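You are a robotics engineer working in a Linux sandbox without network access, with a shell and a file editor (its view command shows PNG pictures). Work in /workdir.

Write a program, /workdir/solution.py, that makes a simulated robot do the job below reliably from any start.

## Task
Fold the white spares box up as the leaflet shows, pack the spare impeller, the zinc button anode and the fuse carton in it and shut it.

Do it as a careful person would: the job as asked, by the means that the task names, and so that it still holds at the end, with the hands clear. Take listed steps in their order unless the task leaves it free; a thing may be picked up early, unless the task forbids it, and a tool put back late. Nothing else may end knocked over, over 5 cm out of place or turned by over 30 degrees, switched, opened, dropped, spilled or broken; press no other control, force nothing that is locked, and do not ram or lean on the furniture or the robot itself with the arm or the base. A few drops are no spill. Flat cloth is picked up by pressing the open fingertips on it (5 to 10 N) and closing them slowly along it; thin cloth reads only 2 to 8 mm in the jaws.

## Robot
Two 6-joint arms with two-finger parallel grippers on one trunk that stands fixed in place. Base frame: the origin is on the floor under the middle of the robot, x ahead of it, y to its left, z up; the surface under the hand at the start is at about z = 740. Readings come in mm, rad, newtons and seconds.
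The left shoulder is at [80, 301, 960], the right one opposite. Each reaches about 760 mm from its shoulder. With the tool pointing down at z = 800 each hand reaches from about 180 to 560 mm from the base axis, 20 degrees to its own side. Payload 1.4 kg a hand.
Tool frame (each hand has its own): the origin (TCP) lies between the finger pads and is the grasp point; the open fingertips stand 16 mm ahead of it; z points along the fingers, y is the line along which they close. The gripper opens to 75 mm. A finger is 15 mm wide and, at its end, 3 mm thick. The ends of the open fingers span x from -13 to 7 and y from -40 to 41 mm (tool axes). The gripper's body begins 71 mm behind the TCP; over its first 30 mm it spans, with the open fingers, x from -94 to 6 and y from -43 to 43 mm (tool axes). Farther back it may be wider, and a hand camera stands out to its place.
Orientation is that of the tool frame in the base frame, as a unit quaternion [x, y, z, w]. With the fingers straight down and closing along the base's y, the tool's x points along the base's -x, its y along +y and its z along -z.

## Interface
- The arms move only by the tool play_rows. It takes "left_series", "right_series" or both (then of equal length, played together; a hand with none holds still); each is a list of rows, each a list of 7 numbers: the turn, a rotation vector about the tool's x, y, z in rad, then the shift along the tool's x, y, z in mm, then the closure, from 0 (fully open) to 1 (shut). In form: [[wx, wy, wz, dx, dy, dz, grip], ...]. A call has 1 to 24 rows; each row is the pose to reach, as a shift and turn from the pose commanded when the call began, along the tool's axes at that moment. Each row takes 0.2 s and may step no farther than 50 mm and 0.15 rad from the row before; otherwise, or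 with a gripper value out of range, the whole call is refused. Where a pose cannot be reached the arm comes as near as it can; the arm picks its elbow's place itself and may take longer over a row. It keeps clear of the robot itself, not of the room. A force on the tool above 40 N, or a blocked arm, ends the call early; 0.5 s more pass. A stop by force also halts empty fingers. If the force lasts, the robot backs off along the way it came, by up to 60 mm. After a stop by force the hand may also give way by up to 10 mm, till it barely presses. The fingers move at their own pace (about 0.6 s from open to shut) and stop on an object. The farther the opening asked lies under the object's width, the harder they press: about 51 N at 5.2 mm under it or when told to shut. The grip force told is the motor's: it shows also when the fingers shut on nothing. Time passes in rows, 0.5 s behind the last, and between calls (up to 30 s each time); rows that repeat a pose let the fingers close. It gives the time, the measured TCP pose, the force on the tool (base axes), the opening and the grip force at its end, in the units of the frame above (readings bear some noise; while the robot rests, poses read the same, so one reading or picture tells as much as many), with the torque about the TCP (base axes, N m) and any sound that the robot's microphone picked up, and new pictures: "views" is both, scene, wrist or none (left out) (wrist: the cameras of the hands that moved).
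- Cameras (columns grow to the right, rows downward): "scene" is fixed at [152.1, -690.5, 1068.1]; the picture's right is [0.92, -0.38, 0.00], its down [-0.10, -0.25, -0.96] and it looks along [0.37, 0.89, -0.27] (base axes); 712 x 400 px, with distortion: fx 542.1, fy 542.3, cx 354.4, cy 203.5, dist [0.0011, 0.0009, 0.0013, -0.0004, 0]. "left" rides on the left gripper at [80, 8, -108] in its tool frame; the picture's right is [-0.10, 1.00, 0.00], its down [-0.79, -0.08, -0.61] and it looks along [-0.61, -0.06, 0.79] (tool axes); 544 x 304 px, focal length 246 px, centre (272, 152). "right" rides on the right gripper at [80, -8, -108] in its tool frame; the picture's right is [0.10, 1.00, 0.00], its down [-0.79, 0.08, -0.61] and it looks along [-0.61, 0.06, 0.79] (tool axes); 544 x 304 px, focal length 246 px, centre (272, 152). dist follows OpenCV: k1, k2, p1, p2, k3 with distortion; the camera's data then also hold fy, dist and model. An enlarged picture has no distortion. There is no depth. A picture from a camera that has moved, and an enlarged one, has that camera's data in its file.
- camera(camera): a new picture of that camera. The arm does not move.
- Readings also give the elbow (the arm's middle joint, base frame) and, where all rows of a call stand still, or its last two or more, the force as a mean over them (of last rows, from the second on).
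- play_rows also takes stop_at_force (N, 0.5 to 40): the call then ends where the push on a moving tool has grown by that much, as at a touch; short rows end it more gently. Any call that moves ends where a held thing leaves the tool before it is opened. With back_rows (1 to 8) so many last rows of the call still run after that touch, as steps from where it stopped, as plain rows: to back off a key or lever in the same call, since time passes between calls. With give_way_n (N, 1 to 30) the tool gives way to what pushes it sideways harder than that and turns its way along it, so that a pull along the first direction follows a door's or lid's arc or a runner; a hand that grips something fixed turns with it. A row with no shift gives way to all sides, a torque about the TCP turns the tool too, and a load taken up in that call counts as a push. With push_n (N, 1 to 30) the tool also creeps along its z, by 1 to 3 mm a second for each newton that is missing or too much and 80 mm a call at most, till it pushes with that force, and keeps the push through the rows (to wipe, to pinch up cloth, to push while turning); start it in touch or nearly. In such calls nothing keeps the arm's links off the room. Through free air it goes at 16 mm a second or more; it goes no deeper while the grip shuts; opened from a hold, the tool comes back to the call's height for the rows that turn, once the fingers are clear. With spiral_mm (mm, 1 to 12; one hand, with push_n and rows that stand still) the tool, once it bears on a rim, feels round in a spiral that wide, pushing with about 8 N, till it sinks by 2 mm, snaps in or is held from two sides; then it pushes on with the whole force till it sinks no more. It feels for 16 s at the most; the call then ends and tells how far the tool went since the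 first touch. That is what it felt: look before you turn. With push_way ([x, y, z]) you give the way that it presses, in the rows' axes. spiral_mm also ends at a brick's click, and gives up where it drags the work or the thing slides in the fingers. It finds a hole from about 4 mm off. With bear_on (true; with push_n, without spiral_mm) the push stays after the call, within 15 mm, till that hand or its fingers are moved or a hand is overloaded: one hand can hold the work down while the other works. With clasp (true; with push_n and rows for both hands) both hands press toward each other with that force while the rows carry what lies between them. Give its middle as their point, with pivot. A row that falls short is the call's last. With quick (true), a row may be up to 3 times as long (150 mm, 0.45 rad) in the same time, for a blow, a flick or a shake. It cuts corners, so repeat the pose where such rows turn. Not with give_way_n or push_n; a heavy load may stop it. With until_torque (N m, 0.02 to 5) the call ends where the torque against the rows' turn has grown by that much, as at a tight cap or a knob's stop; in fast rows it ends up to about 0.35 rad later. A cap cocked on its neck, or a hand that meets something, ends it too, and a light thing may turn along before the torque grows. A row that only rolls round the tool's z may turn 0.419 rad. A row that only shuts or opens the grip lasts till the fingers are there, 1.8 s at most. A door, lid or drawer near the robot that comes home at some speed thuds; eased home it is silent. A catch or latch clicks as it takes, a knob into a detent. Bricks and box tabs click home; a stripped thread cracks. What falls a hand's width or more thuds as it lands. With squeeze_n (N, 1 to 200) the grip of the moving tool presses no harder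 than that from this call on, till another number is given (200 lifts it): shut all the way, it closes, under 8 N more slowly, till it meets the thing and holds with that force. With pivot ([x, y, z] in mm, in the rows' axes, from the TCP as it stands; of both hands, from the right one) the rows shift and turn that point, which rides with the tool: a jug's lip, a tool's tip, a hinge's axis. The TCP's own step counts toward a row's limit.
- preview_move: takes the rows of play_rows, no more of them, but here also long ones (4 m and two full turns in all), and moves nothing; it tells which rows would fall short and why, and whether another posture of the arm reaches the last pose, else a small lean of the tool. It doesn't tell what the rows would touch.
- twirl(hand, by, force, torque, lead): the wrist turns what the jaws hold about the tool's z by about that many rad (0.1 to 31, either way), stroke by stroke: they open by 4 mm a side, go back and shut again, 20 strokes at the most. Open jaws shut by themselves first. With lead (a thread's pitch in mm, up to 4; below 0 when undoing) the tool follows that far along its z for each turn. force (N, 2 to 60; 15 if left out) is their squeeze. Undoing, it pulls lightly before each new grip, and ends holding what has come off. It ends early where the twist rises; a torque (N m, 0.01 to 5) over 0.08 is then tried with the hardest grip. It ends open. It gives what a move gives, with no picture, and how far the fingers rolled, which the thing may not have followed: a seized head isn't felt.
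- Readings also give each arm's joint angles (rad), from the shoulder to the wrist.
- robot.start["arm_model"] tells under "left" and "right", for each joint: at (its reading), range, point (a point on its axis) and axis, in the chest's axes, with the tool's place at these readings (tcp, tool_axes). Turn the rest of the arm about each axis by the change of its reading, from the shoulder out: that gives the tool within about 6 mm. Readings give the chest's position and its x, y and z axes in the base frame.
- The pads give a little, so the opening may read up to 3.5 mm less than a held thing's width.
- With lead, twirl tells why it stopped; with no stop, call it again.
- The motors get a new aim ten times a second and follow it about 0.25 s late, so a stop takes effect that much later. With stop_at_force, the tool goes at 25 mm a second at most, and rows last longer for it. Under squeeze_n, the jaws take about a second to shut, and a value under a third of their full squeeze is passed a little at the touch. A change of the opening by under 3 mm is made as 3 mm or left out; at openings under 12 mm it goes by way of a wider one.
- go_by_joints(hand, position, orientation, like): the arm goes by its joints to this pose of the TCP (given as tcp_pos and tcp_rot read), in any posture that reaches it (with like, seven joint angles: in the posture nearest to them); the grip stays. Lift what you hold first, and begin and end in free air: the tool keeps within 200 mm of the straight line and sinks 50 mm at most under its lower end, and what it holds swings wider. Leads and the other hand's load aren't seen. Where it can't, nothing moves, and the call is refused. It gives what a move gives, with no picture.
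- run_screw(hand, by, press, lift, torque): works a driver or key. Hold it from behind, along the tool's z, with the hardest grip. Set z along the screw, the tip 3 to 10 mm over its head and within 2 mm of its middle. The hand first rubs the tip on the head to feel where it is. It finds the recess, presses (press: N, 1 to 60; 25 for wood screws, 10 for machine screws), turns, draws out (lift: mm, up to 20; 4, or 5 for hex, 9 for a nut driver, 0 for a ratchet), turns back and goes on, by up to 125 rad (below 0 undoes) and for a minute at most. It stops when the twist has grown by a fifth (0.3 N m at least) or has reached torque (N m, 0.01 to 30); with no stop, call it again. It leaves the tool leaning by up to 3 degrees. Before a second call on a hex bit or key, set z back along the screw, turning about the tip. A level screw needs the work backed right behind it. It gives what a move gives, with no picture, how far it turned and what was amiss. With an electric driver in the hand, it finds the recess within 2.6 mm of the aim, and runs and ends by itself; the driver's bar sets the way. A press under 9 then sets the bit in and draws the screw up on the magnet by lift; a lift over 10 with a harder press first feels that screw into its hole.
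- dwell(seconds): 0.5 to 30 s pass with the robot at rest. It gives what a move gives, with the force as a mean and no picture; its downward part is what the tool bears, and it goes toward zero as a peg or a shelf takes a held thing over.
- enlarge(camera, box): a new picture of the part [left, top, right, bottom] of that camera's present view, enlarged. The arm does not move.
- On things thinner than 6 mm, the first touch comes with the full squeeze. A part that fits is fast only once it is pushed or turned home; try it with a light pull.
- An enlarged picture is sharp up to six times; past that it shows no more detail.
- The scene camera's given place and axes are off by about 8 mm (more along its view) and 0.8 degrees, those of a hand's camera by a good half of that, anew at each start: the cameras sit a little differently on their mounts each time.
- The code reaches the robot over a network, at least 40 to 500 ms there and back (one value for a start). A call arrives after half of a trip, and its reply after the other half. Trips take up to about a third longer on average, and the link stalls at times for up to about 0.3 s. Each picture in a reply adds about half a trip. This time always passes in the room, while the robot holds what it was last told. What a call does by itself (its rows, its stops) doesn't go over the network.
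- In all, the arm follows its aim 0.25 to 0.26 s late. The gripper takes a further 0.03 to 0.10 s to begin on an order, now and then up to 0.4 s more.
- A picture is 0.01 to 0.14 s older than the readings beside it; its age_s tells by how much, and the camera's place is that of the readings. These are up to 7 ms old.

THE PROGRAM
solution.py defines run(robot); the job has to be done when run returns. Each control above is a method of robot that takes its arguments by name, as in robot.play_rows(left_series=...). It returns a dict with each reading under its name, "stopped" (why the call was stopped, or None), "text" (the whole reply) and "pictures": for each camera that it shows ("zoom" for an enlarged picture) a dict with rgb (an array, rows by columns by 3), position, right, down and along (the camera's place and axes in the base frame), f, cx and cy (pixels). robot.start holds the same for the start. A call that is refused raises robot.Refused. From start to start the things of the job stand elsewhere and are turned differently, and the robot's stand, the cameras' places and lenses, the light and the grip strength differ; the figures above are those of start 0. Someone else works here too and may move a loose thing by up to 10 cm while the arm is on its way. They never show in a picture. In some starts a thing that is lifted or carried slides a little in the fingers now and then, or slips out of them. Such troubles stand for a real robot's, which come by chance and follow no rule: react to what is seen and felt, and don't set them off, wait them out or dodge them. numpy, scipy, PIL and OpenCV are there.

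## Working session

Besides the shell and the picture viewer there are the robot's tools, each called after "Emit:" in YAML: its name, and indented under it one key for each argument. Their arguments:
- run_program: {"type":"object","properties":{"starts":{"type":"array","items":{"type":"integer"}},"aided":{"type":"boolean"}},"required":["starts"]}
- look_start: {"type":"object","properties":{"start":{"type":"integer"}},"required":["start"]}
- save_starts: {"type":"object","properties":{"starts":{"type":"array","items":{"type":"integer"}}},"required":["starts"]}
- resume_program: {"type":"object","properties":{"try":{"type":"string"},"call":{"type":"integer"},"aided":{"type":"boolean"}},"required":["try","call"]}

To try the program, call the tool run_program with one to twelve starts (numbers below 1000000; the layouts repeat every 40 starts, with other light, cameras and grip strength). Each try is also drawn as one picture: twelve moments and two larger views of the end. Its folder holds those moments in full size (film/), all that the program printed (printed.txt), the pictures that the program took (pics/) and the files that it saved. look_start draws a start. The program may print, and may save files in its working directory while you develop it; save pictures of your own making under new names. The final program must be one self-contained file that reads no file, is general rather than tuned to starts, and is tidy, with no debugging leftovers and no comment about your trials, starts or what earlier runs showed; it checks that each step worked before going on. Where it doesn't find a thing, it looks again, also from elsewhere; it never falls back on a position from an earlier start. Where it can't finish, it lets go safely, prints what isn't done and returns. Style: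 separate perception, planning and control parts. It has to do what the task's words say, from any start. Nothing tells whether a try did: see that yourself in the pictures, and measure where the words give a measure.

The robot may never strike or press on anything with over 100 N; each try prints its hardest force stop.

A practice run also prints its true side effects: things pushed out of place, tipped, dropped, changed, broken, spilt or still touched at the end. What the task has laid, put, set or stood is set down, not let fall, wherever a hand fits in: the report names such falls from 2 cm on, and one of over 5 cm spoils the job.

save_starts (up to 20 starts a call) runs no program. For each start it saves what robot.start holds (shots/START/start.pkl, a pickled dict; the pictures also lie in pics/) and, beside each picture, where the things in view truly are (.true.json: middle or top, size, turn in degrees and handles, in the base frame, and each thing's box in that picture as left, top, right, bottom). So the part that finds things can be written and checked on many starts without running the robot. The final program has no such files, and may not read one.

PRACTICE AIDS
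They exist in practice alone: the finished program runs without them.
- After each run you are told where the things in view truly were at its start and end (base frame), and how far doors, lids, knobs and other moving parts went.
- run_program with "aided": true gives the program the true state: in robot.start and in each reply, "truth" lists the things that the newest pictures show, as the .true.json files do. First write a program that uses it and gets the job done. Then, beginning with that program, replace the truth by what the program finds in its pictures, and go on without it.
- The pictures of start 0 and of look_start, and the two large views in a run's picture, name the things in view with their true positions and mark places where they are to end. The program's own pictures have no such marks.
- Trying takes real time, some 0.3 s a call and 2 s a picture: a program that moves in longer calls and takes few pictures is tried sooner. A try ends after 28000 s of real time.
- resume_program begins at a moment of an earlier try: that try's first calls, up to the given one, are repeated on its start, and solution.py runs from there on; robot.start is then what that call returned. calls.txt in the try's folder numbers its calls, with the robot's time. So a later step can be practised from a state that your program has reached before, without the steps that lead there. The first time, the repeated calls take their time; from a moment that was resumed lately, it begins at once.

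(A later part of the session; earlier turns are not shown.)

```bash
cd /workdir && cat src/g_job.py
```

```text
Hold = collections.namedtuple("Hold", "holder hand place")


class Worker(Layout):
    """Moves the hands among the things, and keeps its idea of them up to date."""

    def __init__(self, arms):
        super().__init__(on_table(400, 0, 0))
        self.arms, self.models = arms, arms.model
        self.palettes, self.leads = {}, {name: [] for name in SPARES}
        self.held, self.busy, self.seen, self.packed = None, set(), False, set()
        self.otherwise = {}  # the other angles that the creases worked since the last look may have

    # ----- Moving

    def travel(self, hand, q, grip=None):
        """Take a hand through free air to these joint angles."""
        arms, other = self.arms, opposite(hand)
        grip = arms.grip[hand] if grip is None else grip
        width = max(arms.width(hand), OPENING * (1 - grip))
        arms.swing(hand, self.route(self.models[hand], arms.wanted[hand], q, width, arms.hands()[other]), grip)

    def go_to(self, hand, T, grip=None):
        self.travel(hand, self.models[hand].joints_for(T)[0], grip)
        self.arms.settle(hand)

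    def park(self, hand):
        if np.abs(self.arms.wanted[hand] - PARK[hand]).max() > 0.01:
            self.travel(hand, PARK[hand])

    def make_way(self, hand, poses):
        """Park the other hand if it is idle and near any of these poses."""
        other = opposite(hand)
        at, width = self.arms.hands()[other]
        if other not in self.busy and any(hands_apart({hand: T, other: at}, {hand: OPENING, other: width}) < 90 for T in poses):
            self.park(other)

    def perform(self, script):
        arms, hand = self.arms, script.hand
        if all(h == hand for h, _, _ in script.poses()):
            self.make_way(hand, [T for _, T, _ in script.poses()][::3])
        before = {**{name: self.angles[name] for name in script.result}, **self.otherwise}
        self.seen, self.otherwise = False, {**script.result, **self.otherwise}
        for stroke in script.strokes:
            if stroke.free:
                self.go_to(hand, stroke.ways[hand][0].T, stroke.ways[hand][0].grip)
            elif stroke.ways:
                arms.move(stroke.ways, stroke.step, **({"squeeze_n": stroke.squeeze} if stroke.squeeze else {}))
            if stroke.insist:
                arms.catch_up(stroke.ways)
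            if stroke.reads and not stroke.reads[0] <= arms.width(hand) <= stroke.reads[1]:
                raise Hitch(f"the {hand} jaws read {arms.width(hand):.1f} mm where they should hold card")
            if stroke.hold:
                arms.wait(stroke.hold)
        self.angles.update(script.result)
        self.otherwise = before

    def back_off(self, hand):
        """Let go of whatever the hand has and draw it back."""
        arms = self.arms
        T = arms.at(hand)
        grip = closure(arms.width(hand) + 22) if 0.3 < arms.width(hand) < 60 else arms.grip[hand]
        away = [backed(T, 45), shifted(T, 45 * Z)]
        away = max(away, key=lambda A: min(0, self.models[hand].joints_for(A)[1], self.clearances(hand, A, OPENING, {})["beam"]))
        try:
            arms.move({hand: [T, Aim(T, grip=grip), T, T, away]}, 10)
        except Hitch as hitch:
            print("While drawing back:", hitch)
        self.busy.discard(hand)
        if self.held and self.held.hand == hand:
            self.held = None

    def hold(self, holder):
        script = holding(self, holder)
        self.held = Hold(holder, script.hand, self.place)
        self.perform(script)
        self.busy.add(script.hand)
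        self.arms.ease(script.hand)

    def let_go(self):
        if self.held:
            holder, hand, _ = self.held
            T = self.arms.goal(hand)
            way = [T, shifted(T, 10 * Z)] if holder else [T, Aim(T, grip=closure(26)), T, T, shifted(T, 50 * Z)]
            self.arms.move({hand: way}, 10)
            self.busy.discard(hand)
            self.held = None

    # ----- Looking

    def photograph(self, camera):
        picture = self.arms.picture(camera)
        picture.classes = self.palettes[camera].classes(picture.rgb)
        for hand in HANDS:
            if len(self.load[hand]):
                picture.hidden = picture.hidden | picture.covered([carry(self.arms.at(hand), self.load[hand])], 4)
        picture.blind = self.blind(picture)
        return picture

    def box_picture(self, hand):
        picture = self.photograph(hand)
        picture.hidden = picture.hidden | self.behind_spares(picture)
        picture.blind = picture.blind | picture.hidden
        return picture

    def look(self, hands, subject=(), doubt=1.0):
        """Bring the box's place and creases up to date, with an eye to the subject's creases."""
        arms, pictures, fit = self.arms, [], None
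        expected, otherwise = dict(self.angles), {**self.angles, **self.otherwise}
        for hand in (list(hands) * 4)[:4]:
            if opposite(hand) not in self.busy:
                self.park(opposite(hand))
            q = self.box_view(self.models[hand], arms.hands(), subject, pictures)
            if q is None:
                continue
            self.travel(hand, q, OPEN)
            pictures.insert(0, self.box_picture(hand))
            fit = locate_box(pictures, self.place, expected, otherwise, self.loose())
            if fit.misfit() < 2 * GOOD_FIT:
                self.set_place(fit.shape.place)
                self.angles = dict(fit.shape.angles)
            if fit.misfit() < GOOD_FIT and Doubt(fit.shape, subject, self.loose(), pictures).left().max() < doubt:
                break
        if fit is None or fit.misfit() > 2 * GOOD_FIT:
            self.angles = expected
            raise Hitch("the box is not to be made out")
        self.seen, self.otherwise = True, {}

    def see_spares(self, picture):
        """Take in the spares that a picture shows well, and return their names."""
        masked, found = picture.blind | picture.covered(box_hulls(self.place, self.angles), 3), []
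        for name in ("carton", "impeller", "anode"):
            spot = None if name in self.packed else spot_spares(picture, masked).get(name)
            if spot and spot[0] > 0.6 and gap(spot[1], picture.pose)[0] < 450:
                filled, place = fit_spare(picture, masked, name, spot[1])
                if filled > 0.55 and picture.clear(carry(place, 1.15 * SPARES[name].hull)).all():
                    self.spares[name] = place
                    found.append(name)
            if name in self.spares:
                masked = masked | picture.covered([carry(self.spares[name], SPARES[name].hull)], 2)
        return found

    def view(self, target, distance):
        """Point the camera of a free hand at the target; returns that hand, or None."""
        for hand in sorted(set(HANDS) - self.busy, key=lambda h: np.linalg.norm(target - arm_base(h))):
            other = opposite(hand)
            beside_it = self.arms.hands()[other] if other in self.busy else (forward(other, PARK[other]), OPENING)
            q = self.plain_view(self.models[hand], target, distance, beside_it)
            if q is not None:
                self.make_way(hand, [self.models[hand].tool(q)])
                self.travel(hand, q, OPEN)
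                return hand
        return None

    def find_spare(self, name):
        """Look at a spare from close by: where it was last seen, where it seemed to be, then all over the table."""
        last = [self.spares[name][:3, 3]] if name in self.spares else []
        sweep = [np.array([x, y, TABLE]) for x in (300, 470, 640) for y in range(-600, 601, 200)]
        sweep = sorted((p for p in sweep if self.table.inset(p) > -60), key=lambda p: np.linalg.norm(p - (last + [self.place[:3, 3]])[0]))
        for target, distance in [(p, 280) for p in last + self.leads[name][:3]] + [(p, 350) for p in last + sweep]:
            hand = self.view(target, distance)
            if hand and name in self.see_spares(self.photograph(hand)):
                at = self.spares[name][:3, 3]
                if np.linalg.norm(at - target) < 60 or ((hand := self.view(at, 280)) and name in self.see_spares(self.photograph(hand))):
                    return self.spares[name]
        raise Trouble(f"the {name} is not to be found")


# =============================================================================
# The job
# =============================================================================

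class Job(Worker):
    def __init__(self, arms):
        super().__init__(arms)
        self.calibration, self.bench, self.sites, self.site = Calibration(self.models), None, {}, None

    # ----- Getting to know the place

    def first_sight(self):
        """Find the flat blank, and return the scene camera's picture."""
        arms = self.arms
        arms.play({hand: [(PARK[hand], NO_PUSH, OPEN)] * 4 for hand in HANDS})
        self.leaflet = on_table(520, 0, 0)
        scene = arms.picture("scene")
        found = find_blank(scene) or find_blank(Picture(arms.robot.start["pictures"]["scene"], "scene"))
        for y in (150, -150, 0, 300, -300):
            if not found and (hand := self.view(np.array([400.0, y, TABLE]), 380)):
                found = find_blank(arms.picture(hand))
        if not found:
            raise Trouble("the flat box is not to be found")
        self.set_place(found[0])
        self.leaflet = on_table(max(480, carry(self.place, BLANK_RIM[0])[:, 0].max() - 30), self.place[1, 3], 0)
        self.calibration.new_place(self.place)
        return scene

    def calibrate(self, hand, count):
        """Fit the arm's model to views of the flat blank, and return the pictures."""
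        calibration, pictures, sighted = self.calibration, [], 0
        self.park(opposite(hand))
        for q in itertools.islice(self.blank_views(self.models[hand], len(calibration.guesses)), 2 * count + 4):
            self.travel(hand, q, OPEN)
            picture, known = self.arms.picture(hand), len(calibration.sightings[hand]) > 2
            sighting = (known and sight_blank(picture, self.place, 14)) or sight_blank(picture, self.place, 40)
            if not sighting:
                continue
            seen_at = picture.pose @ inverse(sighting[0])
            if known and np.linalg.norm((seen_at - self.place)[:2, 3]) > 15:
                calibration.new_place(seen_at)
                pictures = []
            calibration.add(hand, picture.joints, *sighting)
            pictures, sighted = pictures + [picture], sighted + 1
            if sighted == count:
                calibration.fingertips[hand] = find_fingertips(pictures, self.models[hand].mount) or calibration.fingertips.get(hand)
            calibration.solve(2)
            self.set_place(calibration.place())
            if sighted == count:
                return pictures
        raise Trouble(f"the {hand} camera cannot make out the flat box")

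    def survey(self):
        """Calibrate the arms, and find the table, the leaflet and the spares."""
        arms, pictures = self.arms, {"scene": [self.first_sight()]}
        for hand in HANDS:
            pictures[hand] = self.calibrate(hand, 6)
            for picture in pictures[hand]:
                arms.situate(picture)
            self.palettes[hand] = Palette(pictures[hand], self.place)
            for x, y in ((350, 450), (580, 380), (560, 60), (300, 120)):
                q = self.plain_view(self.models[hand], np.array([x, y * SIDE[hand], TABLE]), 340, arms.hands()[opposite(hand)])
                if q is not None:
                    self.travel(hand, q)
                    pictures[hand].append(arms.picture(hand))
        fit = locate_camera(pictures["scene"][0], self.place, 14)
        if fit:
            arms.scene_pose = pictures["scene"][0].pose = fit[0]
            self.palettes["scene"] = Palette(pictures["scene"], self.place)
        pictures = [picture for camera in self.palettes for picture in pictures[camera]]
        self.bench = Bench(self.place)
        for picture in pictures:
            arms.situate(picture)
            picture.classes = self.palettes[picture.camera].classes(picture.rgb)
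            self.bench.add(picture)
        self.table, leaflet = self.bench.outline(), self.bench.leaflet()
        self.leaflet = self.leaflet if leaflet is None else leaflet
        spots = [spot_spares(p, self.blind(p) | p.covered(box_hulls(self.place, self.angles), 3)) for p in pictures]
        for name in SPARES:
            for _, place in sorted((spot[name] for spot in spots if name in spot), key=lambda spot: -spot[0]):
                if all(np.linalg.norm(place[:3, 3] - lead) > 60 for lead in self.leads[name]):
                    self.leads[name].append(place[:3, 3])
        for name in ("carton", "impeller", "anode"):
            self.find_spare(name)
        self.sites = plan_sites(self, self.models)

    def clear_the_way(self):
        """Set aside the spares that lie where the card will slide or the hands will work."""
        path = [carry(blend(self.place, self.sites["tray"].place, s), BLANK_RIM[0][::2]) for s in np.linspace(0, 1.05, 12)]
        taken = np.vstack(path + [site.footprint() for site in self.sites.values()])
        for _ in range(8):
            blocking = [name for name, at in self.spares.items()
                        if spare_distance(name, at, taken * (1, 1, 0) + TABLE * Z).min() < min(22, spare_distance(name, at, path[0]).min() - 3)]
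            if not blocking:
                return
            self.set_aside(blocking[0], taken)
        raise Trouble("the spares cannot be set aside")

    def lay_out(self):
        """Slide the flat blank to where both hands can work on it, and calibrate the arms there."""
        self.clear_the_way()
        self.look([self.front_hand])
        self.bring("tray")
        self.calibration.new_place(self.place)
        for hand in (self.front_hand, self.lid_hand):
            self.calibrate(hand, 7)

    # ----- Folding

    def bring(self, name):
        """Move the box to the place for a group of steps."""
        site, arms, hand = self.sites[name], self.arms, self.front_hand
        for again in range(8):
            if site.will_do(self.place, again):
                self.site = name, self.place
                return
            if name == "tray":
                self.let_go()
                scripts, reached = drag(self, self.models, site.place)
                for script in scripts:
                    self.perform(script)
                self.set_place(reached)
            else:
                if not self.held or self.held.holder:
                    self.let_go()
                    self.hold(None)
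                self.park(self.lid_hand)
                T = site.place @ inverse(self.place) @ arms.goal(hand)
                arms.move({hand: [arms.goal(hand), T, T, Aim(T, -8 * Z)]}, 10)
                self.set_place(site.place)
                self.held = Hold(None, hand, self.place)
            self.look([self.lid_hand if self.held else hand])
        raise Trouble("the box cannot be brought within reach")

    def recover(self):
        """Get both hands off the box after a hitch, and see how it is now."""
        for hand in sorted(HANDS, key=lambda h: bool(self.held) and h == self.held.hand):
            if self.arms.at(hand)[2, 3] < TABLE + 220:
                self.back_off(hand)
        self.held, self.busy, self.seen = None, set(), False
        if self.table:
            self.look(HANDS, list(self.otherwise))

    def persist(self, action, tries=6):
        """Do action(earlier tries) until it goes without a hitch."""
        for again in range(tries):
            try:
                if again:
                    self.recover()
                return action(again)
            except Hitch as hitch:
                print("A try failed, as", hitch)
        raise Trouble("all tries have failed")

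    def get_ready(self, site, holder, subject=()):
        """Have the box in its place, held, and seen as it is now."""
        worker = opposite(holding(self, holder).hand)
        for _ in range(4):
            if self.site[0] != site or np.dot(gap(self.place, self.site[1]), (1, 4)) > 35:
                self.bring(site)
            if not self.held or self.held.holder != holder:
                self.let_go()
                self.hold(holder)
            if not self.seen:
                self.look([worker], subject)
            if gap(self.place, self.held.place)[0] < 12:
                return
            self.let_go()
        raise Hitch("the box does not stay where it is held")

    def fold(self, step, again):
        def folded():
            return all(self.angles[name] >= least for name, least in step.least.items())

        if again and folded():
            return
        self.get_ready(step.site, step.holder, step.least)
        script = step.plan(self, again)
        self.perform(script)
        self.look([script.hand], step.least)
        if not folded():
            self.otherwise = dict(script.result)
            raise Hitch("the card does not stay folded")

    def lock_wall(self, step, again):
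        """Roll the inner wall into the box and work at it until both of its tabs have clicked home."""
        def rolled():
            return self.angles["front"] > 80 and self.angles["top"] + self.angles["inner"] > 160

        arms, hand = self.arms, self.front_hand
        self.get_ready(step.site, step.holder, ["front"])
        if arms.clicks < 2:
            self.perform(straddle_wall(self) if rolled() else roll_over(self))
            for _ in range(5):
                self.perform(squeeze_wall(self))
                if arms.at(hand)[2, 3] < arms.goal(hand)[2, 3] + 3:
                    break
            if arms.clicks < 2:
                self.perform(push_inner_wall(self))
            arms.move({hand: [shifted(arms.goal(hand), 65 * Z)]}, 12)
            self.otherwise = {} if arms.clicks else self.otherwise
            self.look([hand], doubt=0.8)
        if not arms.clicks and not rolled():
            raise Hitch("the inner wall does not stay down")
        self.perform(press_wall_top(self))
        if arms.clicks < 2:
            raise Hitch("the inner wall's tabs do not click home")
        self.locked = [name for name in CREASES if name.startswith(("front", "top", "inner", "side"))]
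        self.angles.update(dict.fromkeys(self.locked, 90.0))
        self.otherwise = {}

    # ----- Packing

    def grasp(self, name, plan):
        """Pick a spare up as planned by plan(place); returns the transfer, or None if there is no way."""
        arms, spare, transfer = self.arms, SPARES[name], None
        place = self.find_spare(name)
        for _ in range(5):
            del self.spares[name]
            before, transfer = transfer, plan(place)
            self.spares[name] = place
            if transfer is None:
                return None
            hand, T = transfer.hand, transfer.take
            if before and before.hand == hand and np.max(gap(before.take, T)) < 15:
                break
            self.make_way(hand, [T, transfer.put, shifted(transfer.put, 150 * Z)])
            self.go_to(hand, shifted(T, HOVER * Z), OPEN)
            if name not in self.see_spares(self.photograph(hand)):
                self.find_spare(name)
                transfer = None
            place = self.spares[name]
        else:
            raise Hitch(f"the {name} does not show clearly")
        arms.move({hand: [shifted(T, HOVER * Z), shifted(T, 25 * Z)]}, 15)
        arms.move({hand: [T, T]}, 8)
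        arms.move({hand: [Aim(T, grip=SHUT)] * 5}, squeeze_n=spare.squeeze)
        del self.spares[name]
        self.load[hand] = carry(inverse(T) @ place, box_surface(spare.hull.min(0), spare.hull.max(0), 20))
        self.check_grip(hand, name)
        arms.move({hand: [shifted(T, 35 * Z)]}, 10)
        self.check_grip(hand, name)
        return transfer

    def check_grip(self, hand, name):
        if abs(self.arms.width(hand) - SPARES[name].width) > 7:
            self.spares[name] = on_table(*self.arms.at(hand)[:2, 3], 0)
            self.load[hand] = np.zeros((0, 3))
            raise Hitch(f"the jaws read {self.arms.width(hand):.1f} mm where they should hold the {name}")

    def set_down(self, name, hand, T):
        arms = self.arms
        arms.move({hand: [shifted(T, 15 * Z), shifted(T, 3 * Z), Aim(T, -2 * Z), Aim(T, -2 * Z)]}, 10)
        self.check_grip(hand, name)
        arms.move({hand: [Aim(T, grip=closure(arms.width(hand) + 10)), T, T, shifted(T, (HOVER + 10) * Z)]}, 12)
        self.load[hand] = np.zeros((0, 3))

    def set_aside(self, name, taken):
        """Carry a spare to a free spot of the table that is easy to reach."""
        def plan(place):
            spots = free_spots(self, self.bench, name, place, taken)
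            ways = (plan_transfer(self, self.models, name, place, spot) for spot in [*spots[:4], *spots[4::1 + len(spots) // 12]])
            return next(filter(None, ways), None)

        transfer = self.grasp(name, plan)
        if transfer is None:
            raise Trouble(f"the {name} is out of reach")
        self.go_to(transfer.hand, shifted(transfer.put, 35 * Z))
        self.set_down(name, transfer.hand, transfer.put)
        self.spares[name] = transfer.place

    def pack(self, name):
        (u, v), along = SPARES[name].slot, self.u if name == "carton" else self.v
        self.bring("shut")
        self.let_go()
        transfer = self.grasp(name, lambda place: plan_transfer(self, self.models, name, place, self.spot(u, v, CARD), along))
        if transfer is None:
            self.set_aside(name, self.sites["shut"].footprint())
            raise Hitch(f"the {name} had to be moved first")
        hand, T = transfer.hand, transfer.put
        self.go_to(hand, shifted(T, HOVER * Z))
        self.check_grip(hand, name)
        self.set_down(name, hand, T)
        self.spares[name] = transfer.place
        self.packed.add(name)
        self.look([hand])

    # ----- Shutting

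    def shut(self):
        self.bring("shut")
        self.let_go()
        self.look([self.lid_hand], ("back", "lid", "flap"), 0.85)
        self.perform(stop_in_front(self))
        self.busy.add(self.front_hand)
        self.perform(bring_lid_over(self))
        self.busy.add(self.lid_hand)
        self.perform(tuck_flap(self))
        self.press_lid_home()
        self.busy.clear()
        self.arms.wait(HOLD_TIME)
        self.otherwise = {"back": 50.0, "lid": 45.0, "flap": 72.0}
        self.look(HANDS, ["lid"])
        if self.angles["back"] + self.angles["lid"] < 174 or self.angles["flap"] < 80:
            raise Hitch("the lid does not stay shut")

    def press_lid_home(self):
        """Press the lid down gently until it is level."""
        arms, hand, T = self.arms, self.lid_hand, on_lid(self, 90, 90).T
        arms.move({hand: [on_lid(self, 90, lid, force=3, ahead=1) for lid in (83, 86, 88, 88, 88)]}, 3)
        for force in np.arange(3.5, 14, 0.7):
            if arms.at(hand)[2, 3] < T[2, 3] + 0.8:
                break
            arms.move({hand: [on_lid(self, 90, 88, force=force, ahead=1)] * 3})
        arms.wait(HOLD_TIME)
        arms.move({hand: [T, shifted(T, 20 * Z), shifted(T, 60 * Z)]}, 6)
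        self.angles.update(back=88.0, lid=92.0, flap=88.0)

    def stages(self):
        """What there is to do, in order: (description, action that is told the number of earlier tries)."""
        yield "look over the table", lambda again: self.survey()
        yield "lay the flat box within reach", lambda again: self.lay_out()
        for step in procedure(self):
            yield step.what, functools.partial(self.lock_wall if "inner" in step.least else self.fold, step)
        for name in SPARES:
            yield f"pack the {name}", lambda again, name=name: name in self.packed or self.pack(name)
        yield "shut the box", lambda again: self.shut()

    def withdraw(self):
        """Leave the hands empty and clear of everything."""
        for hand in HANDS:
            if self.arms.at(hand)[2, 3] < TABLE + 120:
                self.back_off(hand)
        for hand in HANDS:
            self.park(hand)


def run(robot):
    job = Job(Arms(robot))
    stages = job.stages()
    for what, action in stages:
        try:
            job.persist(action)
        except (Trouble, robot.Refused) as trouble:
            print(f"Stopped, as {trouble}. Not done:", "; ".join(dict.fromkeys([what] + [later for later, _ in stages])))
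            break
    job.withdraw()
```

```bash
cd /workdir && cat src/e_plan.py src/e_planc.py
```

```text
# =============================================================================
# Planning
# =============================================================================

BEAM = (np.array([-100.0, -440.0, 795.0]), np.array([165.0, 440.0, 860.0]))

PARK = {hand: np.array([SIDE[hand] * 0.9, 0.0, 1.6, 1.4, 0.0, 0.0]) for hand in HANDS}


def make_finger():
    points = []
    for z in (16, 12, 8, 3, -3, -10, -17, -24, -32, -40, -48, -58):
        far = np.interp(-z, [-16, 0, 21, 32, 41, 47], [-6, -19, -40, -56, -75, -95])
        thick = np.interp(-z, [-16, 10, 50], [3, 6, 22.5])
        points += [(x, y, z) for x in np.linspace(far, 6.5, int((6.5 - far) / 9) + 2) for y in (0, thick)]
    return np.array(points)


FINGER = make_finger()
PALM_PARTS = [box_surface((-95, -44, -100), (7, 44, -60), 14), box_surface((-76, -32, -190), (-12, 32, -100), 22),
              box_surface((66, -21, -129), (94, 21, -101), 14), box_surface((-12, -8, -135), (66, 8, -115), 16)]
PALM = np.vstack(PALM_PARTS)


def hand_points(width):
    """Points on the fingers and on the rest of the hand, in the tool's axes."""
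    finger = FINGER + (0, width / 2, 0)
    return np.vstack([finger, finger * (1, -1, 1)]), PALM


# Balls that fill the arm: (link, distance along it, distance off it on the outside of the bend, radius).
ARM_BALLS = np.array([(0, 87, 0, 50), (0, 140, 0, 45), (0, 200, 0, 45), (0, 263, 0, 60), (1, 60, 20, 40), (1, 105, 26, 36), (1, 150, 26, 36),
                      (1, 200, 16, 42), (1, 254, 0, 51), (2, 35, -6, 41), (2, 75, 7, 38), (2, 72, 40, 36), (2, 72, 66, 37)])


def arm_balls(hand, T):
    """Centres and radii of the balls that fill the arm behind the hand."""
    q = solve_arm(hand, T)[0]
    joints, link = arm_chain(hand, q)[0], ARM_BALLS[:, 0]
    along = np.diff(joints, axis=0) / np.array([[UPPER_ARM], [FOREARM], [WRIST]])
    off = np.cross(along, (-np.sin(q[0]), np.cos(q[0]), 0))
    return joints[link] + ARM_BALLS[:, 1:2] * along[link] + ARM_BALLS[:, 2:3] * off[link], ARM_BALLS[:, 3]


def robot_hulls(hands, camera):
    """Point sets whose hulls cover what a camera can see of the robot."""
    ball = box_surface((-1, -1, -1), (1, 1, 1), 1)
    ball /= np.linalg.norm(ball, axis=1)[:, None]
    hulls = [box_surface(*BEAM, 40)]
    for hand, (T, width) in hands.items():
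        finger = FINGER + (0, width / 2, 0)
        parts = [part * (1, side, 1) for side in (1, -1) for part in (finger[finger[:, 2] >= -10], finger[finger[:, 2] <= -10])]
        parts.append(box_surface((-95, -width / 2 - 27, -80), (4, width / 2 + 27, -52), 14))
        hulls += [carry(T, part) for part in parts + PALM_PARTS[:1 if hand == camera else 4]]
        if hand != camera:
            balls = [arm_base(hand) - 100 * Z + 60 * ball] + [centre + (radius + 8) * ball for centre, radius in zip(*arm_balls(hand, T))]
            hulls += [np.vstack(pair) for pair in zip(balls, balls[1:])]
    return hulls


def hands_apart(poses, widths):
    """The least distance between the two arms."""
    clouds = []
    for hand in HANDS:
        points = carry(poses[hand], np.vstack(hand_points(widths[hand]))[::3])
        centres, radii = arm_balls(hand, poses[hand])
        clouds.append((np.vstack([points, centres]), np.r_[np.zeros(len(points)), radii]))
    (a, ra), (b, rb) = clouds
    return float((cdist(a, b) - ra[:, None] - rb).min())


MARGIN = {"beam": 24.0, "table": 10.0, "leaflet": 18.0, "spares": 10.0, "arm": 40.0}


def spare_distance(name, place, points):
    points, hull = carry(inverse(place), points), SPARES[name].hull
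    if name == "carton":
        return box_distance(points, hull.min(0), hull.max(0))
    return np.maximum(np.linalg.norm(points[:, :2], axis=1) - SPARES[name].radius, points[:, 2] - hull[:, 2].max())


def placed(rot, tool_point, at):
    return pose(rot, at - rot @ np.asarray(tool_point, float))


def backed(T, by):
    return shifted(T, -by * T[:3, 2])


def ends(sign):
    return "+" if sign > 0 else "-"


class Layout:
    """Where the box and the things around it are, and the poses that follow from that."""

    def __init__(self, place):
        self.angles, self.leaflet, self.table = dict.fromkeys(CREASES, 0.0), None, None
        self.spares, self.load, self.locked = {}, dict.fromkeys(HANDS, np.zeros((0, 3))), ()
        self.set_place(place)

    def set_place(self, place):
        """u points away from the robot across the box, v from the lid to the front wall."""
        self.place, self.far = place, int(np.sign(place[0, 0]))
        self.u, self.v = self.far * place[:3, 0], -place[:3, 1]
        self.front_hand, self.lid_hand = HANDS if self.v[1] > 0 else HANDS[::-1]

    def spot(self, u, v, z):
        return self.place[:3, 3] + u * self.u + v * self.v + z * Z

    def tilt(self, camera, lean_u=0.0, lean_v=0.0):
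        """A tool pointing down with its camera to that side, its top then leant along u and v."""
        return turn(np.cross(Z, self.v), lean_v) @ turn(np.cross(Z, self.u), lean_u) @ axes(-Z, camera)

    def panel(self, name, **changes):
        return panel_poses(self.place, {**self.angles, **changes})[name]

    def loose(self):
        """The creases that have been bent and are not locked."""
        return [name for name in CREASES if abs(self.angles[name]) > 3 and name not in self.locked]

    def clearances(self, hand, T, width, panels, other=None):
        """How far an arm keeps from each obstacle, beyond the margin that it needs."""
        points = carry(T, np.vstack([*hand_points(width), self.load[hand]]))
        centres, radii = arm_balls(hand, T)
        points, radii = np.vstack([points, centres]), np.r_[np.zeros(len(points)), radii]
        found = {"beam": box_distance(points, *BEAM), "table": points[:, 2] - TABLE}
        if self.leaflet is not None:
            found["leaflet"] = leaflet_distance(self.leaflet, points)
        if self.spares:
            found["spares"] = np.min([spare_distance(name, place, points) for name, place in self.spares.items()], 0)
        found.update({name: panel_distance(name, P, points) for name, P in panels.items()})
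        out = {name: float((d - radii).min()) - MARGIN.get(name, 10.0) for name, d in found.items()}
        if other is not None:
            out["arm"] = hands_apart({hand: T, opposite(hand): other[0]}, {hand: width, opposite(hand): other[1]}) - MARGIN["arm"]
        return out

    def route(self, model, start, goal, width, other):
        """Joint angles to pass through from start to goal, as clear of everything as the two ends allow."""
        panels = panel_poses(self.place, self.angles)
        tools = [model.tool(q) for q in (start, goal)]
        at_ends = [self.clearances(model.hand, T, width, panels, other) for T in tools]
        known = {}

        def leg(a, b):
            key = a.tobytes() + b.tobytes()
            if key not in known:
                worst = 0.0
                for q in np.linspace(a, b, 3 + int(np.abs(b - a).max() / 0.07))[1:]:
                    T = model.tool(q)
                    away = [0.15 * gap(T, end)[0] for end in tools]
                    for name, c in self.clearances(model.hand, T, width, panels, other).items():
                        worst = min(worst, c - min(0.0, *(e[name] + d - 2 for e, d in zip(at_ends, away))))
                known[key] = worst
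            return known[key]

        def stops(T):
            poses = [backed(T, 50), shifted(T, 60 * Z), shifted(backed(T, 40), 60 * Z), shifted(T, 120 * Z)]
            return [[]] + [[q] for q, room in map(model.joints_for, poses) if room > 0]

        def cost(way):
            return sum(np.abs(b - a).max() + 0.2 for a, b in zip(way, way[1:]))

        chance = np.random.default_rng(0)
        middles = [np.clip((start + goal) / 2 + chance.normal([0, -0.25, -0.1, 0, 0, 0], 0.3), JOINT_LOW + 0.05, JOINT_HIGH - 0.05)
                   for _ in range(12)]
        ways = [[start, *a, *m, *b, goal] for a in stops(tools[0]) for b in stops(tools[1])
                for m in [[]] + [[q] for q in middles + [PARK[model.hand]]]]
        best, best_score = None, -np.inf
        for way in sorted(ways, key=cost):
            score = 0.0
            for a, b in zip(way, way[1:]):
                score = min(score, leg(a, b)) if score > best_score else score
            if score > best_score:
                best, best_score = way, score
            if best_score >= 0:
                break
        self.tight = best_score
        return best[1:]

    def blank_views(self, model, seed):
        """Joint angles, varied in every joint, from which the hand's camera looks at the flat blank."""
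        chance, other = np.random.default_rng(seed), opposite(model.hand)
        parked = forward(other, PARK[other]), OPENING
        for _ in range(6000):
            at = carry(self.place, chance.uniform((-90, -170, 70), (70, 270, 160)))
            azimuth = azimuth_of(at - arm_base(model.hand))
            pitch, lean, roll = chance.uniform((-50, -35, -100), (20, 35, 100))
            T = pose(turn(Z, azimuth) @ turn(Y, pitch) @ turn(X, lean) @ turn(Z, roll) @ DOWN, at)
            camera = T @ model.mount
            if camera[2, 2] > -0.6 or camera[2, 3] < TABLE + 150:
                continue
            x, y, _ = carry(inverse(self.place), camera[:3, 3] + camera[:3, 2] * (TABLE - camera[2, 3]) / camera[2, 2])
            q, room = model.joints_for(T)
            if abs(x) < 90 and -110 < y < 240 and room > 0.12:
                if min(self.clearances(model.hand, T, OPENING, {}, parked).values()) > 35:
                    yield q

    def viewpoint(self, model, target, other, distance, pitch, azimuth, lean, aside=0.0):
        """Joint angles at which the hand's camera has the target in view, if the arm has room there."""
        rot = turn(Z, azimuth_of(arm_base(model.hand) - target) + azimuth) @ turn(Y, pitch) @ turn(X, lean) @ axes(-Z, X)
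        T = placed(rot, carry(model.mount, distance * unit((aside, -0.15, 1))), target)
        q, room = model.joints_for(T)
        if room > 0.05:
            room = self.clearances(model.hand, T, OPENING, panel_poses(self.place, self.angles), other)
            if min(room.values()) > 8 and room["arm"] > 18:
                return q
        return None

    def plain_view(self, model, target, distance, other):
        """The steepest and plainest viewpoint, or None."""
        options = itertools.product((-40, -25, -10, 5, 20), (0, 30, -30, 60, -60, 90, -90), (0, 18, -18))
        views = (self.viewpoint(model, target, other, distance, *option)
                 for option in sorted(options, key=lambda o: abs(o[0] + 28) + 0.4 * abs(o[1]) + abs(o[2])))
        return next((q for q in views if q is not None), None)

    def blind(self, picture):
        """The pixels where the table cannot show, the box and the spares aside."""
        return picture.hidden | picture.covered([leaflet_hull(self.leaflet)], 3) | (1 - picture.covered([self.table.hull], 0))

    def behind_spares(self, picture):
        return picture.covered([carry(at, SPARES[name].hull) for name, at in self.spares.items()], 8)

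    def box_view(self, model, hands, subject, pictures):
        """Joint angles from which the hand's camera would add most to what these pictures tell of the box."""
        hand, hulls = model.hand, dict(zip(PANELS, box_hulls(self.place, self.angles)))
        doubt = Doubt(BoxShape(self.place, self.angles), subject, self.loose(), pictures)
        middle, chance, views = hulls["floor"].mean(0) + 15 * Z, np.random.default_rng(len(pictures)), []
        aim = np.vstack([hulls[name] for name in subject or PANELS]).mean(0) - middle
        for k in range(3000):
            q = self.viewpoint(model, middle + chance.uniform(0, 0.7) * aim, hands[opposite(hand)],
                               *chance.uniform((200, -45, -110, -30, -0.4), (290 + k / 30, 20, 110, 30, 0.4)))
            if q is not None and all(p.camera != hand or np.abs(p.joints - q).max() > 0.4 for p in pictures):
                views.append(q)
            if len(views) == 45:
                break

        def rating(q):
            picture = copy.copy(model.lens)
            picture.pose = model.tool(q) @ model.camera_mount()
            picture.hidden = picture.covered(robot_hulls({**hands, hand: (model.tool(q), OPENING)}, hand), 4)
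            picture.blind = self.blind(picture) | self.behind_spares(picture)
            return np.square(doubt.left(picture)).sum()

        return min(views, key=rating, default=None)


# ----- The order of the steps, and where the box has to lie for them ----------

# holder: the arguments of hold_floor, or None for a grip on the front wall; plan(box, earlier tries) gives a script.
Step = collections.namedtuple("Step", "what site holder plan least")


def procedure(box):
    """The leaflet's steps; each is done when the creases have at least these angles."""
    front, lid, signs = box.front_hand, box.lid_hand, (box.far, -box.far)
    steps = [Step("raise the sides", "tray", (lid, 35, 35, 22), lambda box, again, s=s: raise_side(box, s, 4 + again),
                  {"side" + ends(s): 35}) for s in signs]
    steps += [Step("raise the sides", "tray", (lid, 55, 41, 22), lambda box, again, s=s: press_side(box, s),
                   {"side" + ends(s): 81}) for s in signs]
    steps += [Step(f"fold the {end} ears in", "tray", (holder, 115, 35, 18),
                   lambda box, again, end=end, s=s: fold_ear(box, end, s, 34 + 8 * again), {f"{end} ear{ends(s)}": 70})
              for end, holder in (("front", lid), ("back", front)) for s in signs]
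    steps += [Step("raise the front wall", "tray", (lid, 58, 41, 22), lambda box, again: raise_front(box, 7 + again), {"front": 25}),
              Step("lock the inner wall", "tray", (lid, 58, 41, 22), lambda box, again: roll_over(box), {"top": 80, "inner": 80}),
              Step("raise the back wall and the lid", "lid", None, lambda box, again: raise_lid(box), {"back": 24})]
    steps += [Step("fold the wings", "wing" + ends(s), None, lambda box, again, s=s: fold_wing(box, s), {"wing" + ends(s): 80})
              for s in signs[::-1]]
    return steps + [Step("fold the flap", "flap", None, lambda box, again: fold_flap(box), {"flap": 55})]


def holding(box, holder):
    return hold_front(box) if holder is None else hold_floor(box, *holder)


class Site:
    """Rates the places of the box for a group of scripts, by the room (mm) that the tightest pose leaves."""

    AMPLE = 24.0

    def __init__(self, box, models):
        self.box, self.models, self.poses, self.body = box, models, [], np.zeros((0, 3))

    def add(self, rehearsal, script):
        back = inverse(rehearsal.place)
        for hand, T, width in script.poses():
            if not self.poses or np.max(gap(back @ T, self.poses[-1][1])) > 8:
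                self.poses.append((hand, back @ T, width))
        self.body = np.vstack([self.body, *box_hulls(np.eye(4), rehearsal.angles)])

    def rate(self, place, to_beat=-np.inf):
        box = self.box
        floor = carry(place, [(*corner, 0) for corner in PANELS["floor"][3]])
        worst = min(self.AMPLE, 0.5 * (box.table.inset(floor).min() + 45), leaflet_distance(box.leaflet, carry(place, self.body)).min())
        for k, (hand, T, width) in enumerate(self.poses):
            if worst <= to_beat:
                self.poses.insert(0, self.poses.pop(max(k - 1, 0)))
                break
            room = box.clearances(hand, place @ T, width, {})
            worst = min(worst, 4 * (np.degrees(self.models[hand].joints_for(place @ T)[1]) - 1.5), room["beam"], room["leaflet"])
        return worst

    def choose(self, near):
        """Settle on the best place; of equally good ones, on the nearest to this one."""
        side, square = np.sign(near[0, 0]), 90 - 90 * np.sign(near[0, 0])
        grid = [on_table(x, -side * y, square + yaw) for x in range(330, 471, 14) for y in range(-80, 181, 20) for yaw in range(-24, 25, 6)]
        self.place, self.score = near, -np.inf

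        def consider(places):
            for place in places:
                score = self.rate(place, self.score + 0.3)
                if score > self.score + 0.3:
                    self.place, self.score = place, score

        consider(sorted(grid, key=lambda place: np.dot(gap(place, near), (1, 3))))
        for step in (8, 4, 4, 2):
            consider([on_table(*(np.r_[self.place[:2, 3], yaw_of(self.place)] + step * np.array(move) * (1, 1, 0.4)))
                      for move in itertools.product((0, -1, 1), repeat=3)])
        return self.place

    def will_do(self, place, earlier_tries):
        return self.rate(place) > min(self.score - 3, 6) - 1.5 * earlier_tries

    def footprint(self):
        """The points near the table that the box and the hands take up."""
        points = np.vstack([self.body, *(carry(T, np.vstack(hand_points(width))[::5]) for _, T, width in self.poses)])
        return carry(self.place, points[points[:, 2] < 40])


def plan_sites(box, models):
    """Rehearse the whole job and find a place for each group of steps."""
    rehearsal = copy.copy(box)
    rehearsal.angles, sites = dict(box.angles), collections.defaultdict(lambda: Site(box, models))

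    def rehearse(site, script):
        sites[site].add(rehearsal, script)
        rehearsal.angles.update(script.result)

    for step in procedure(box):
        rehearse(step.site, holding(rehearsal, step.holder))
        rehearse(step.site, step.plan(rehearsal, 0))
        if "inner" in step.least:
            rehearse(step.site, press_wall_top(rehearsal))
    for plan in (stop_in_front, bring_lid_over, tuck_flap):
        rehearse("shut", plan(rehearsal))
    place = box.place
    for site in sites.values():
        place = site.choose(place)
    return dict(sites)


def pitched(azimuth, pitch):
    """A tool pointing down, with its camera toward the azimuth and its top leant that way."""
    return turn(Z, azimuth) @ turn(Y, pitch) @ axes(-Z, X)


def slack(box, model, T, width, other=None, touching=()):
    """The least room that a pose near the table leaves, beyond the margins."""
    room = np.degrees(model.joints_for(T)[1])
    if room < 2:
        return 4 * (room - 2) - 20
    panels = {name: P for name, P in panel_poses(box.place, box.angles).items() if name not in touching}
    found = box.clearances(model.hand, T, width, panels, other)
    return min(4 * (room - 2), *(c + 8 * (name in panels or name == "spares") for name, c in found.items() if name != "table"))


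def drag(box, models, target, force=12.0):
    """Scripts in which both hands press on flat card and slide it toward the target, and where it should get to."""
    spots = {box.front_hand: (("front", 103), ("inner", 160), ("floor", 45)), box.lid_hand: (("lid", -205), ("back", -103), ("floor", -45))}
    flat = [name for name, P in panel_poses(box.place, box.angles).items() if P[2, 2] > 0.998]
    travel = np.linalg.norm(carry(target, BLANK_RIM[0]) - carry(box.place, BLANK_RIM[0]), axis=1).max()

    def press(hand, part, others):
        """The hand's poses along the way, if there are any."""
        options = itertools.product(range(3), (0, -55, 55), (0, 15, 28, 40), (0, 45, -45, 90, -90))
        for k, u, pitch, azimuth in sorted(options, key=lambda o: np.abs(o) @ (20, 0.2, 0.5, 0.1)):
            panel, v = spots[hand][k]
            point = carry(inverse(box.place), box.spot(u, v, CARD))
            points = np.array([carry(blend(box.place, target, s), point) for s in np.linspace(0, part, 4 + int(part * travel / 6))])
            rot = pitched(azimuth_of(arm_base(hand) - points.mean(0)) + azimuth, pitch)
            way = [placed(rot, (6 * (pitch > 0), 0, 16), p) for p in points]
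            if panel in flat and box.table.inset(points).min() > 15 and all(
                    slack(box, models[hand], way[i], 0, others and (others[i], 0), flat) > 0 for i in (0, -1, len(way) // 2)):
                return way
        return None

    for part in min(1.15, 230 / travel) * np.array([1, 0.6, 0.3]):
        first = press(box.front_hand, part, None)
        second = first and press(box.lid_hand, part, first)
        if second:
            scripts = Script(box.front_hand), Script(box.lid_hand)
            for script, way in zip(scripts, (first, second)):
                script.reach(shifted(way[0], 12 * Z), SHUT, 15)
            for aims, step, insist in (
                    (lambda way: [way[0], Aim(way[0], -force * Z)], 5, False),
                    (lambda way: [Aim(B, force * (0.35 * unit(B[:3, 3] - A[:3, 3] + 1e-3 * Z) - Z)) for A, B in zip(way, way[1:])], 9, True),
                    (lambda way: [Aim(way[-1], -force * Z)] * 2 + [way[-1], shifted(way[-1], 25 * Z)], 8, False)):
                scripts[1].move(aims(second), step, aims(first), insist=insist)
            return scripts, blend(box.place, target, 0.87 * part)
    raise Trouble("the hands cannot get at the card to slide it")


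# ----- Carrying the spares ------------------------------------------------------

HOVER = 65.0
Transfer = collections.namedtuple("Transfer", "hand take put place")


def grasp_pose(at, azimuth, pitch):
    """The fingers on either side of a spare that stands at this point, just clear of what it stands on."""
    T = placed(pitched(azimuth, pitch), (-3, 0, 8), at + 12 * Z)
    return shifted(T, (at[2] + 4 - carry(T, FINGER)[:, 2].min()) * Z)


def plan_transfer(box, models, name, place, target, along=None, hands=HANDS):
    """The easiest way to carry a spare to a point, with the hand's camera along a given line if need be; or None."""
    found = []
    for hand, pitch in itertools.product(hands, (0, 10, 20, 30, 41)):
        def easiest(at, azimuths, width):
            rated = []
            for azimuth, cost in azimuths:
                T = grasp_pose(at, azimuth, pitch)
                room = min(slack(box, models[hand], shifted(T, up * Z), width, touching=["floor"]) for up in (0, HOVER))
                if room > 0:
                    rated.append((cost - 3 * min(room, 6), azimuth))
            return min(rated, default=None)

        def any_way(at):
            return [(azimuth_of(arm_base(hand) - at) + a, 0.1 * abs(a)) for a in (0, 25, -25, 50, -50, 75, -75, 100, -100)]

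        def lined_up(yaw, skews):
            return [(yaw + flip + a, abs(a)) for flip in (0, 180) for a in skews]

        at = place[:3, 3]
        take = easiest(at, lined_up(yaw_of(place), (0, 12, -12, 24, -24)) if name == "carton" else any_way(at), OPENING)
        put = take and easiest(target, any_way(target) if along is None else
                               lined_up(azimuth_of(along), [0] if name == "carton" else (0, 20, -20)), SPARES[name].width + 10)
        if put:
            found.append((0.5 * pitch + take[0] + put[0], Transfer(hand, grasp_pose(at, take[1], pitch), grasp_pose(target, put[1], pitch),
                                                                   pose(turn(Z, put[1]), target))))
    return min(found, key=lambda f: f[0])[1] if found else None


def free_spots(box, bench, name, place, taken):
    """Bare points of the table, out of the way of the taken points and in easy reach, the handiest first."""
    radius, bare = SPARES[name].radius, (bench.share("table") > 0.5) | on_blank(carry(inverse(bench.blank), bench.points), 12)
    for other, at in {**box.spares, name: place}.items():
        bare |= spare_distance(other, at, bench.points.reshape(-1, 3)).reshape(bare.shape) < 25
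    bare = cv2.blur(bare.astype(np.float32), (2 * int(radius / bench.CELL) + 3,) * 2) > 0.85
    points = bench.points[::4, ::4][bare[::4, ::4]]
    points = points[(box.table.inset(points) > radius + 10) & (leaflet_distance(box.leaflet, points) > radius + 25)]
    room = cdist(points[:, :2], taken[:, :2]).min(1) - radius - 25
    for at in box.spares.values():
        room = np.minimum(room, np.linalg.norm(points - at[:3, 3], axis=1) - radius - 85)
    reach = np.min([np.linalg.norm(points - arm_base(hand) * (1, 1, 0) - TABLE * Z, axis=1) for hand in HANDS], 0)
    cost = (np.maximum(np.abs(reach - 380) - 80, 0) + 0.2 * np.linalg.norm(points - place[:3, 3], axis=1)
            - np.minimum(room, 40) - np.minimum(box.table.inset(points) - radius, 50))
    return points[room > 0][np.argsort(cost[room > 0])]
```

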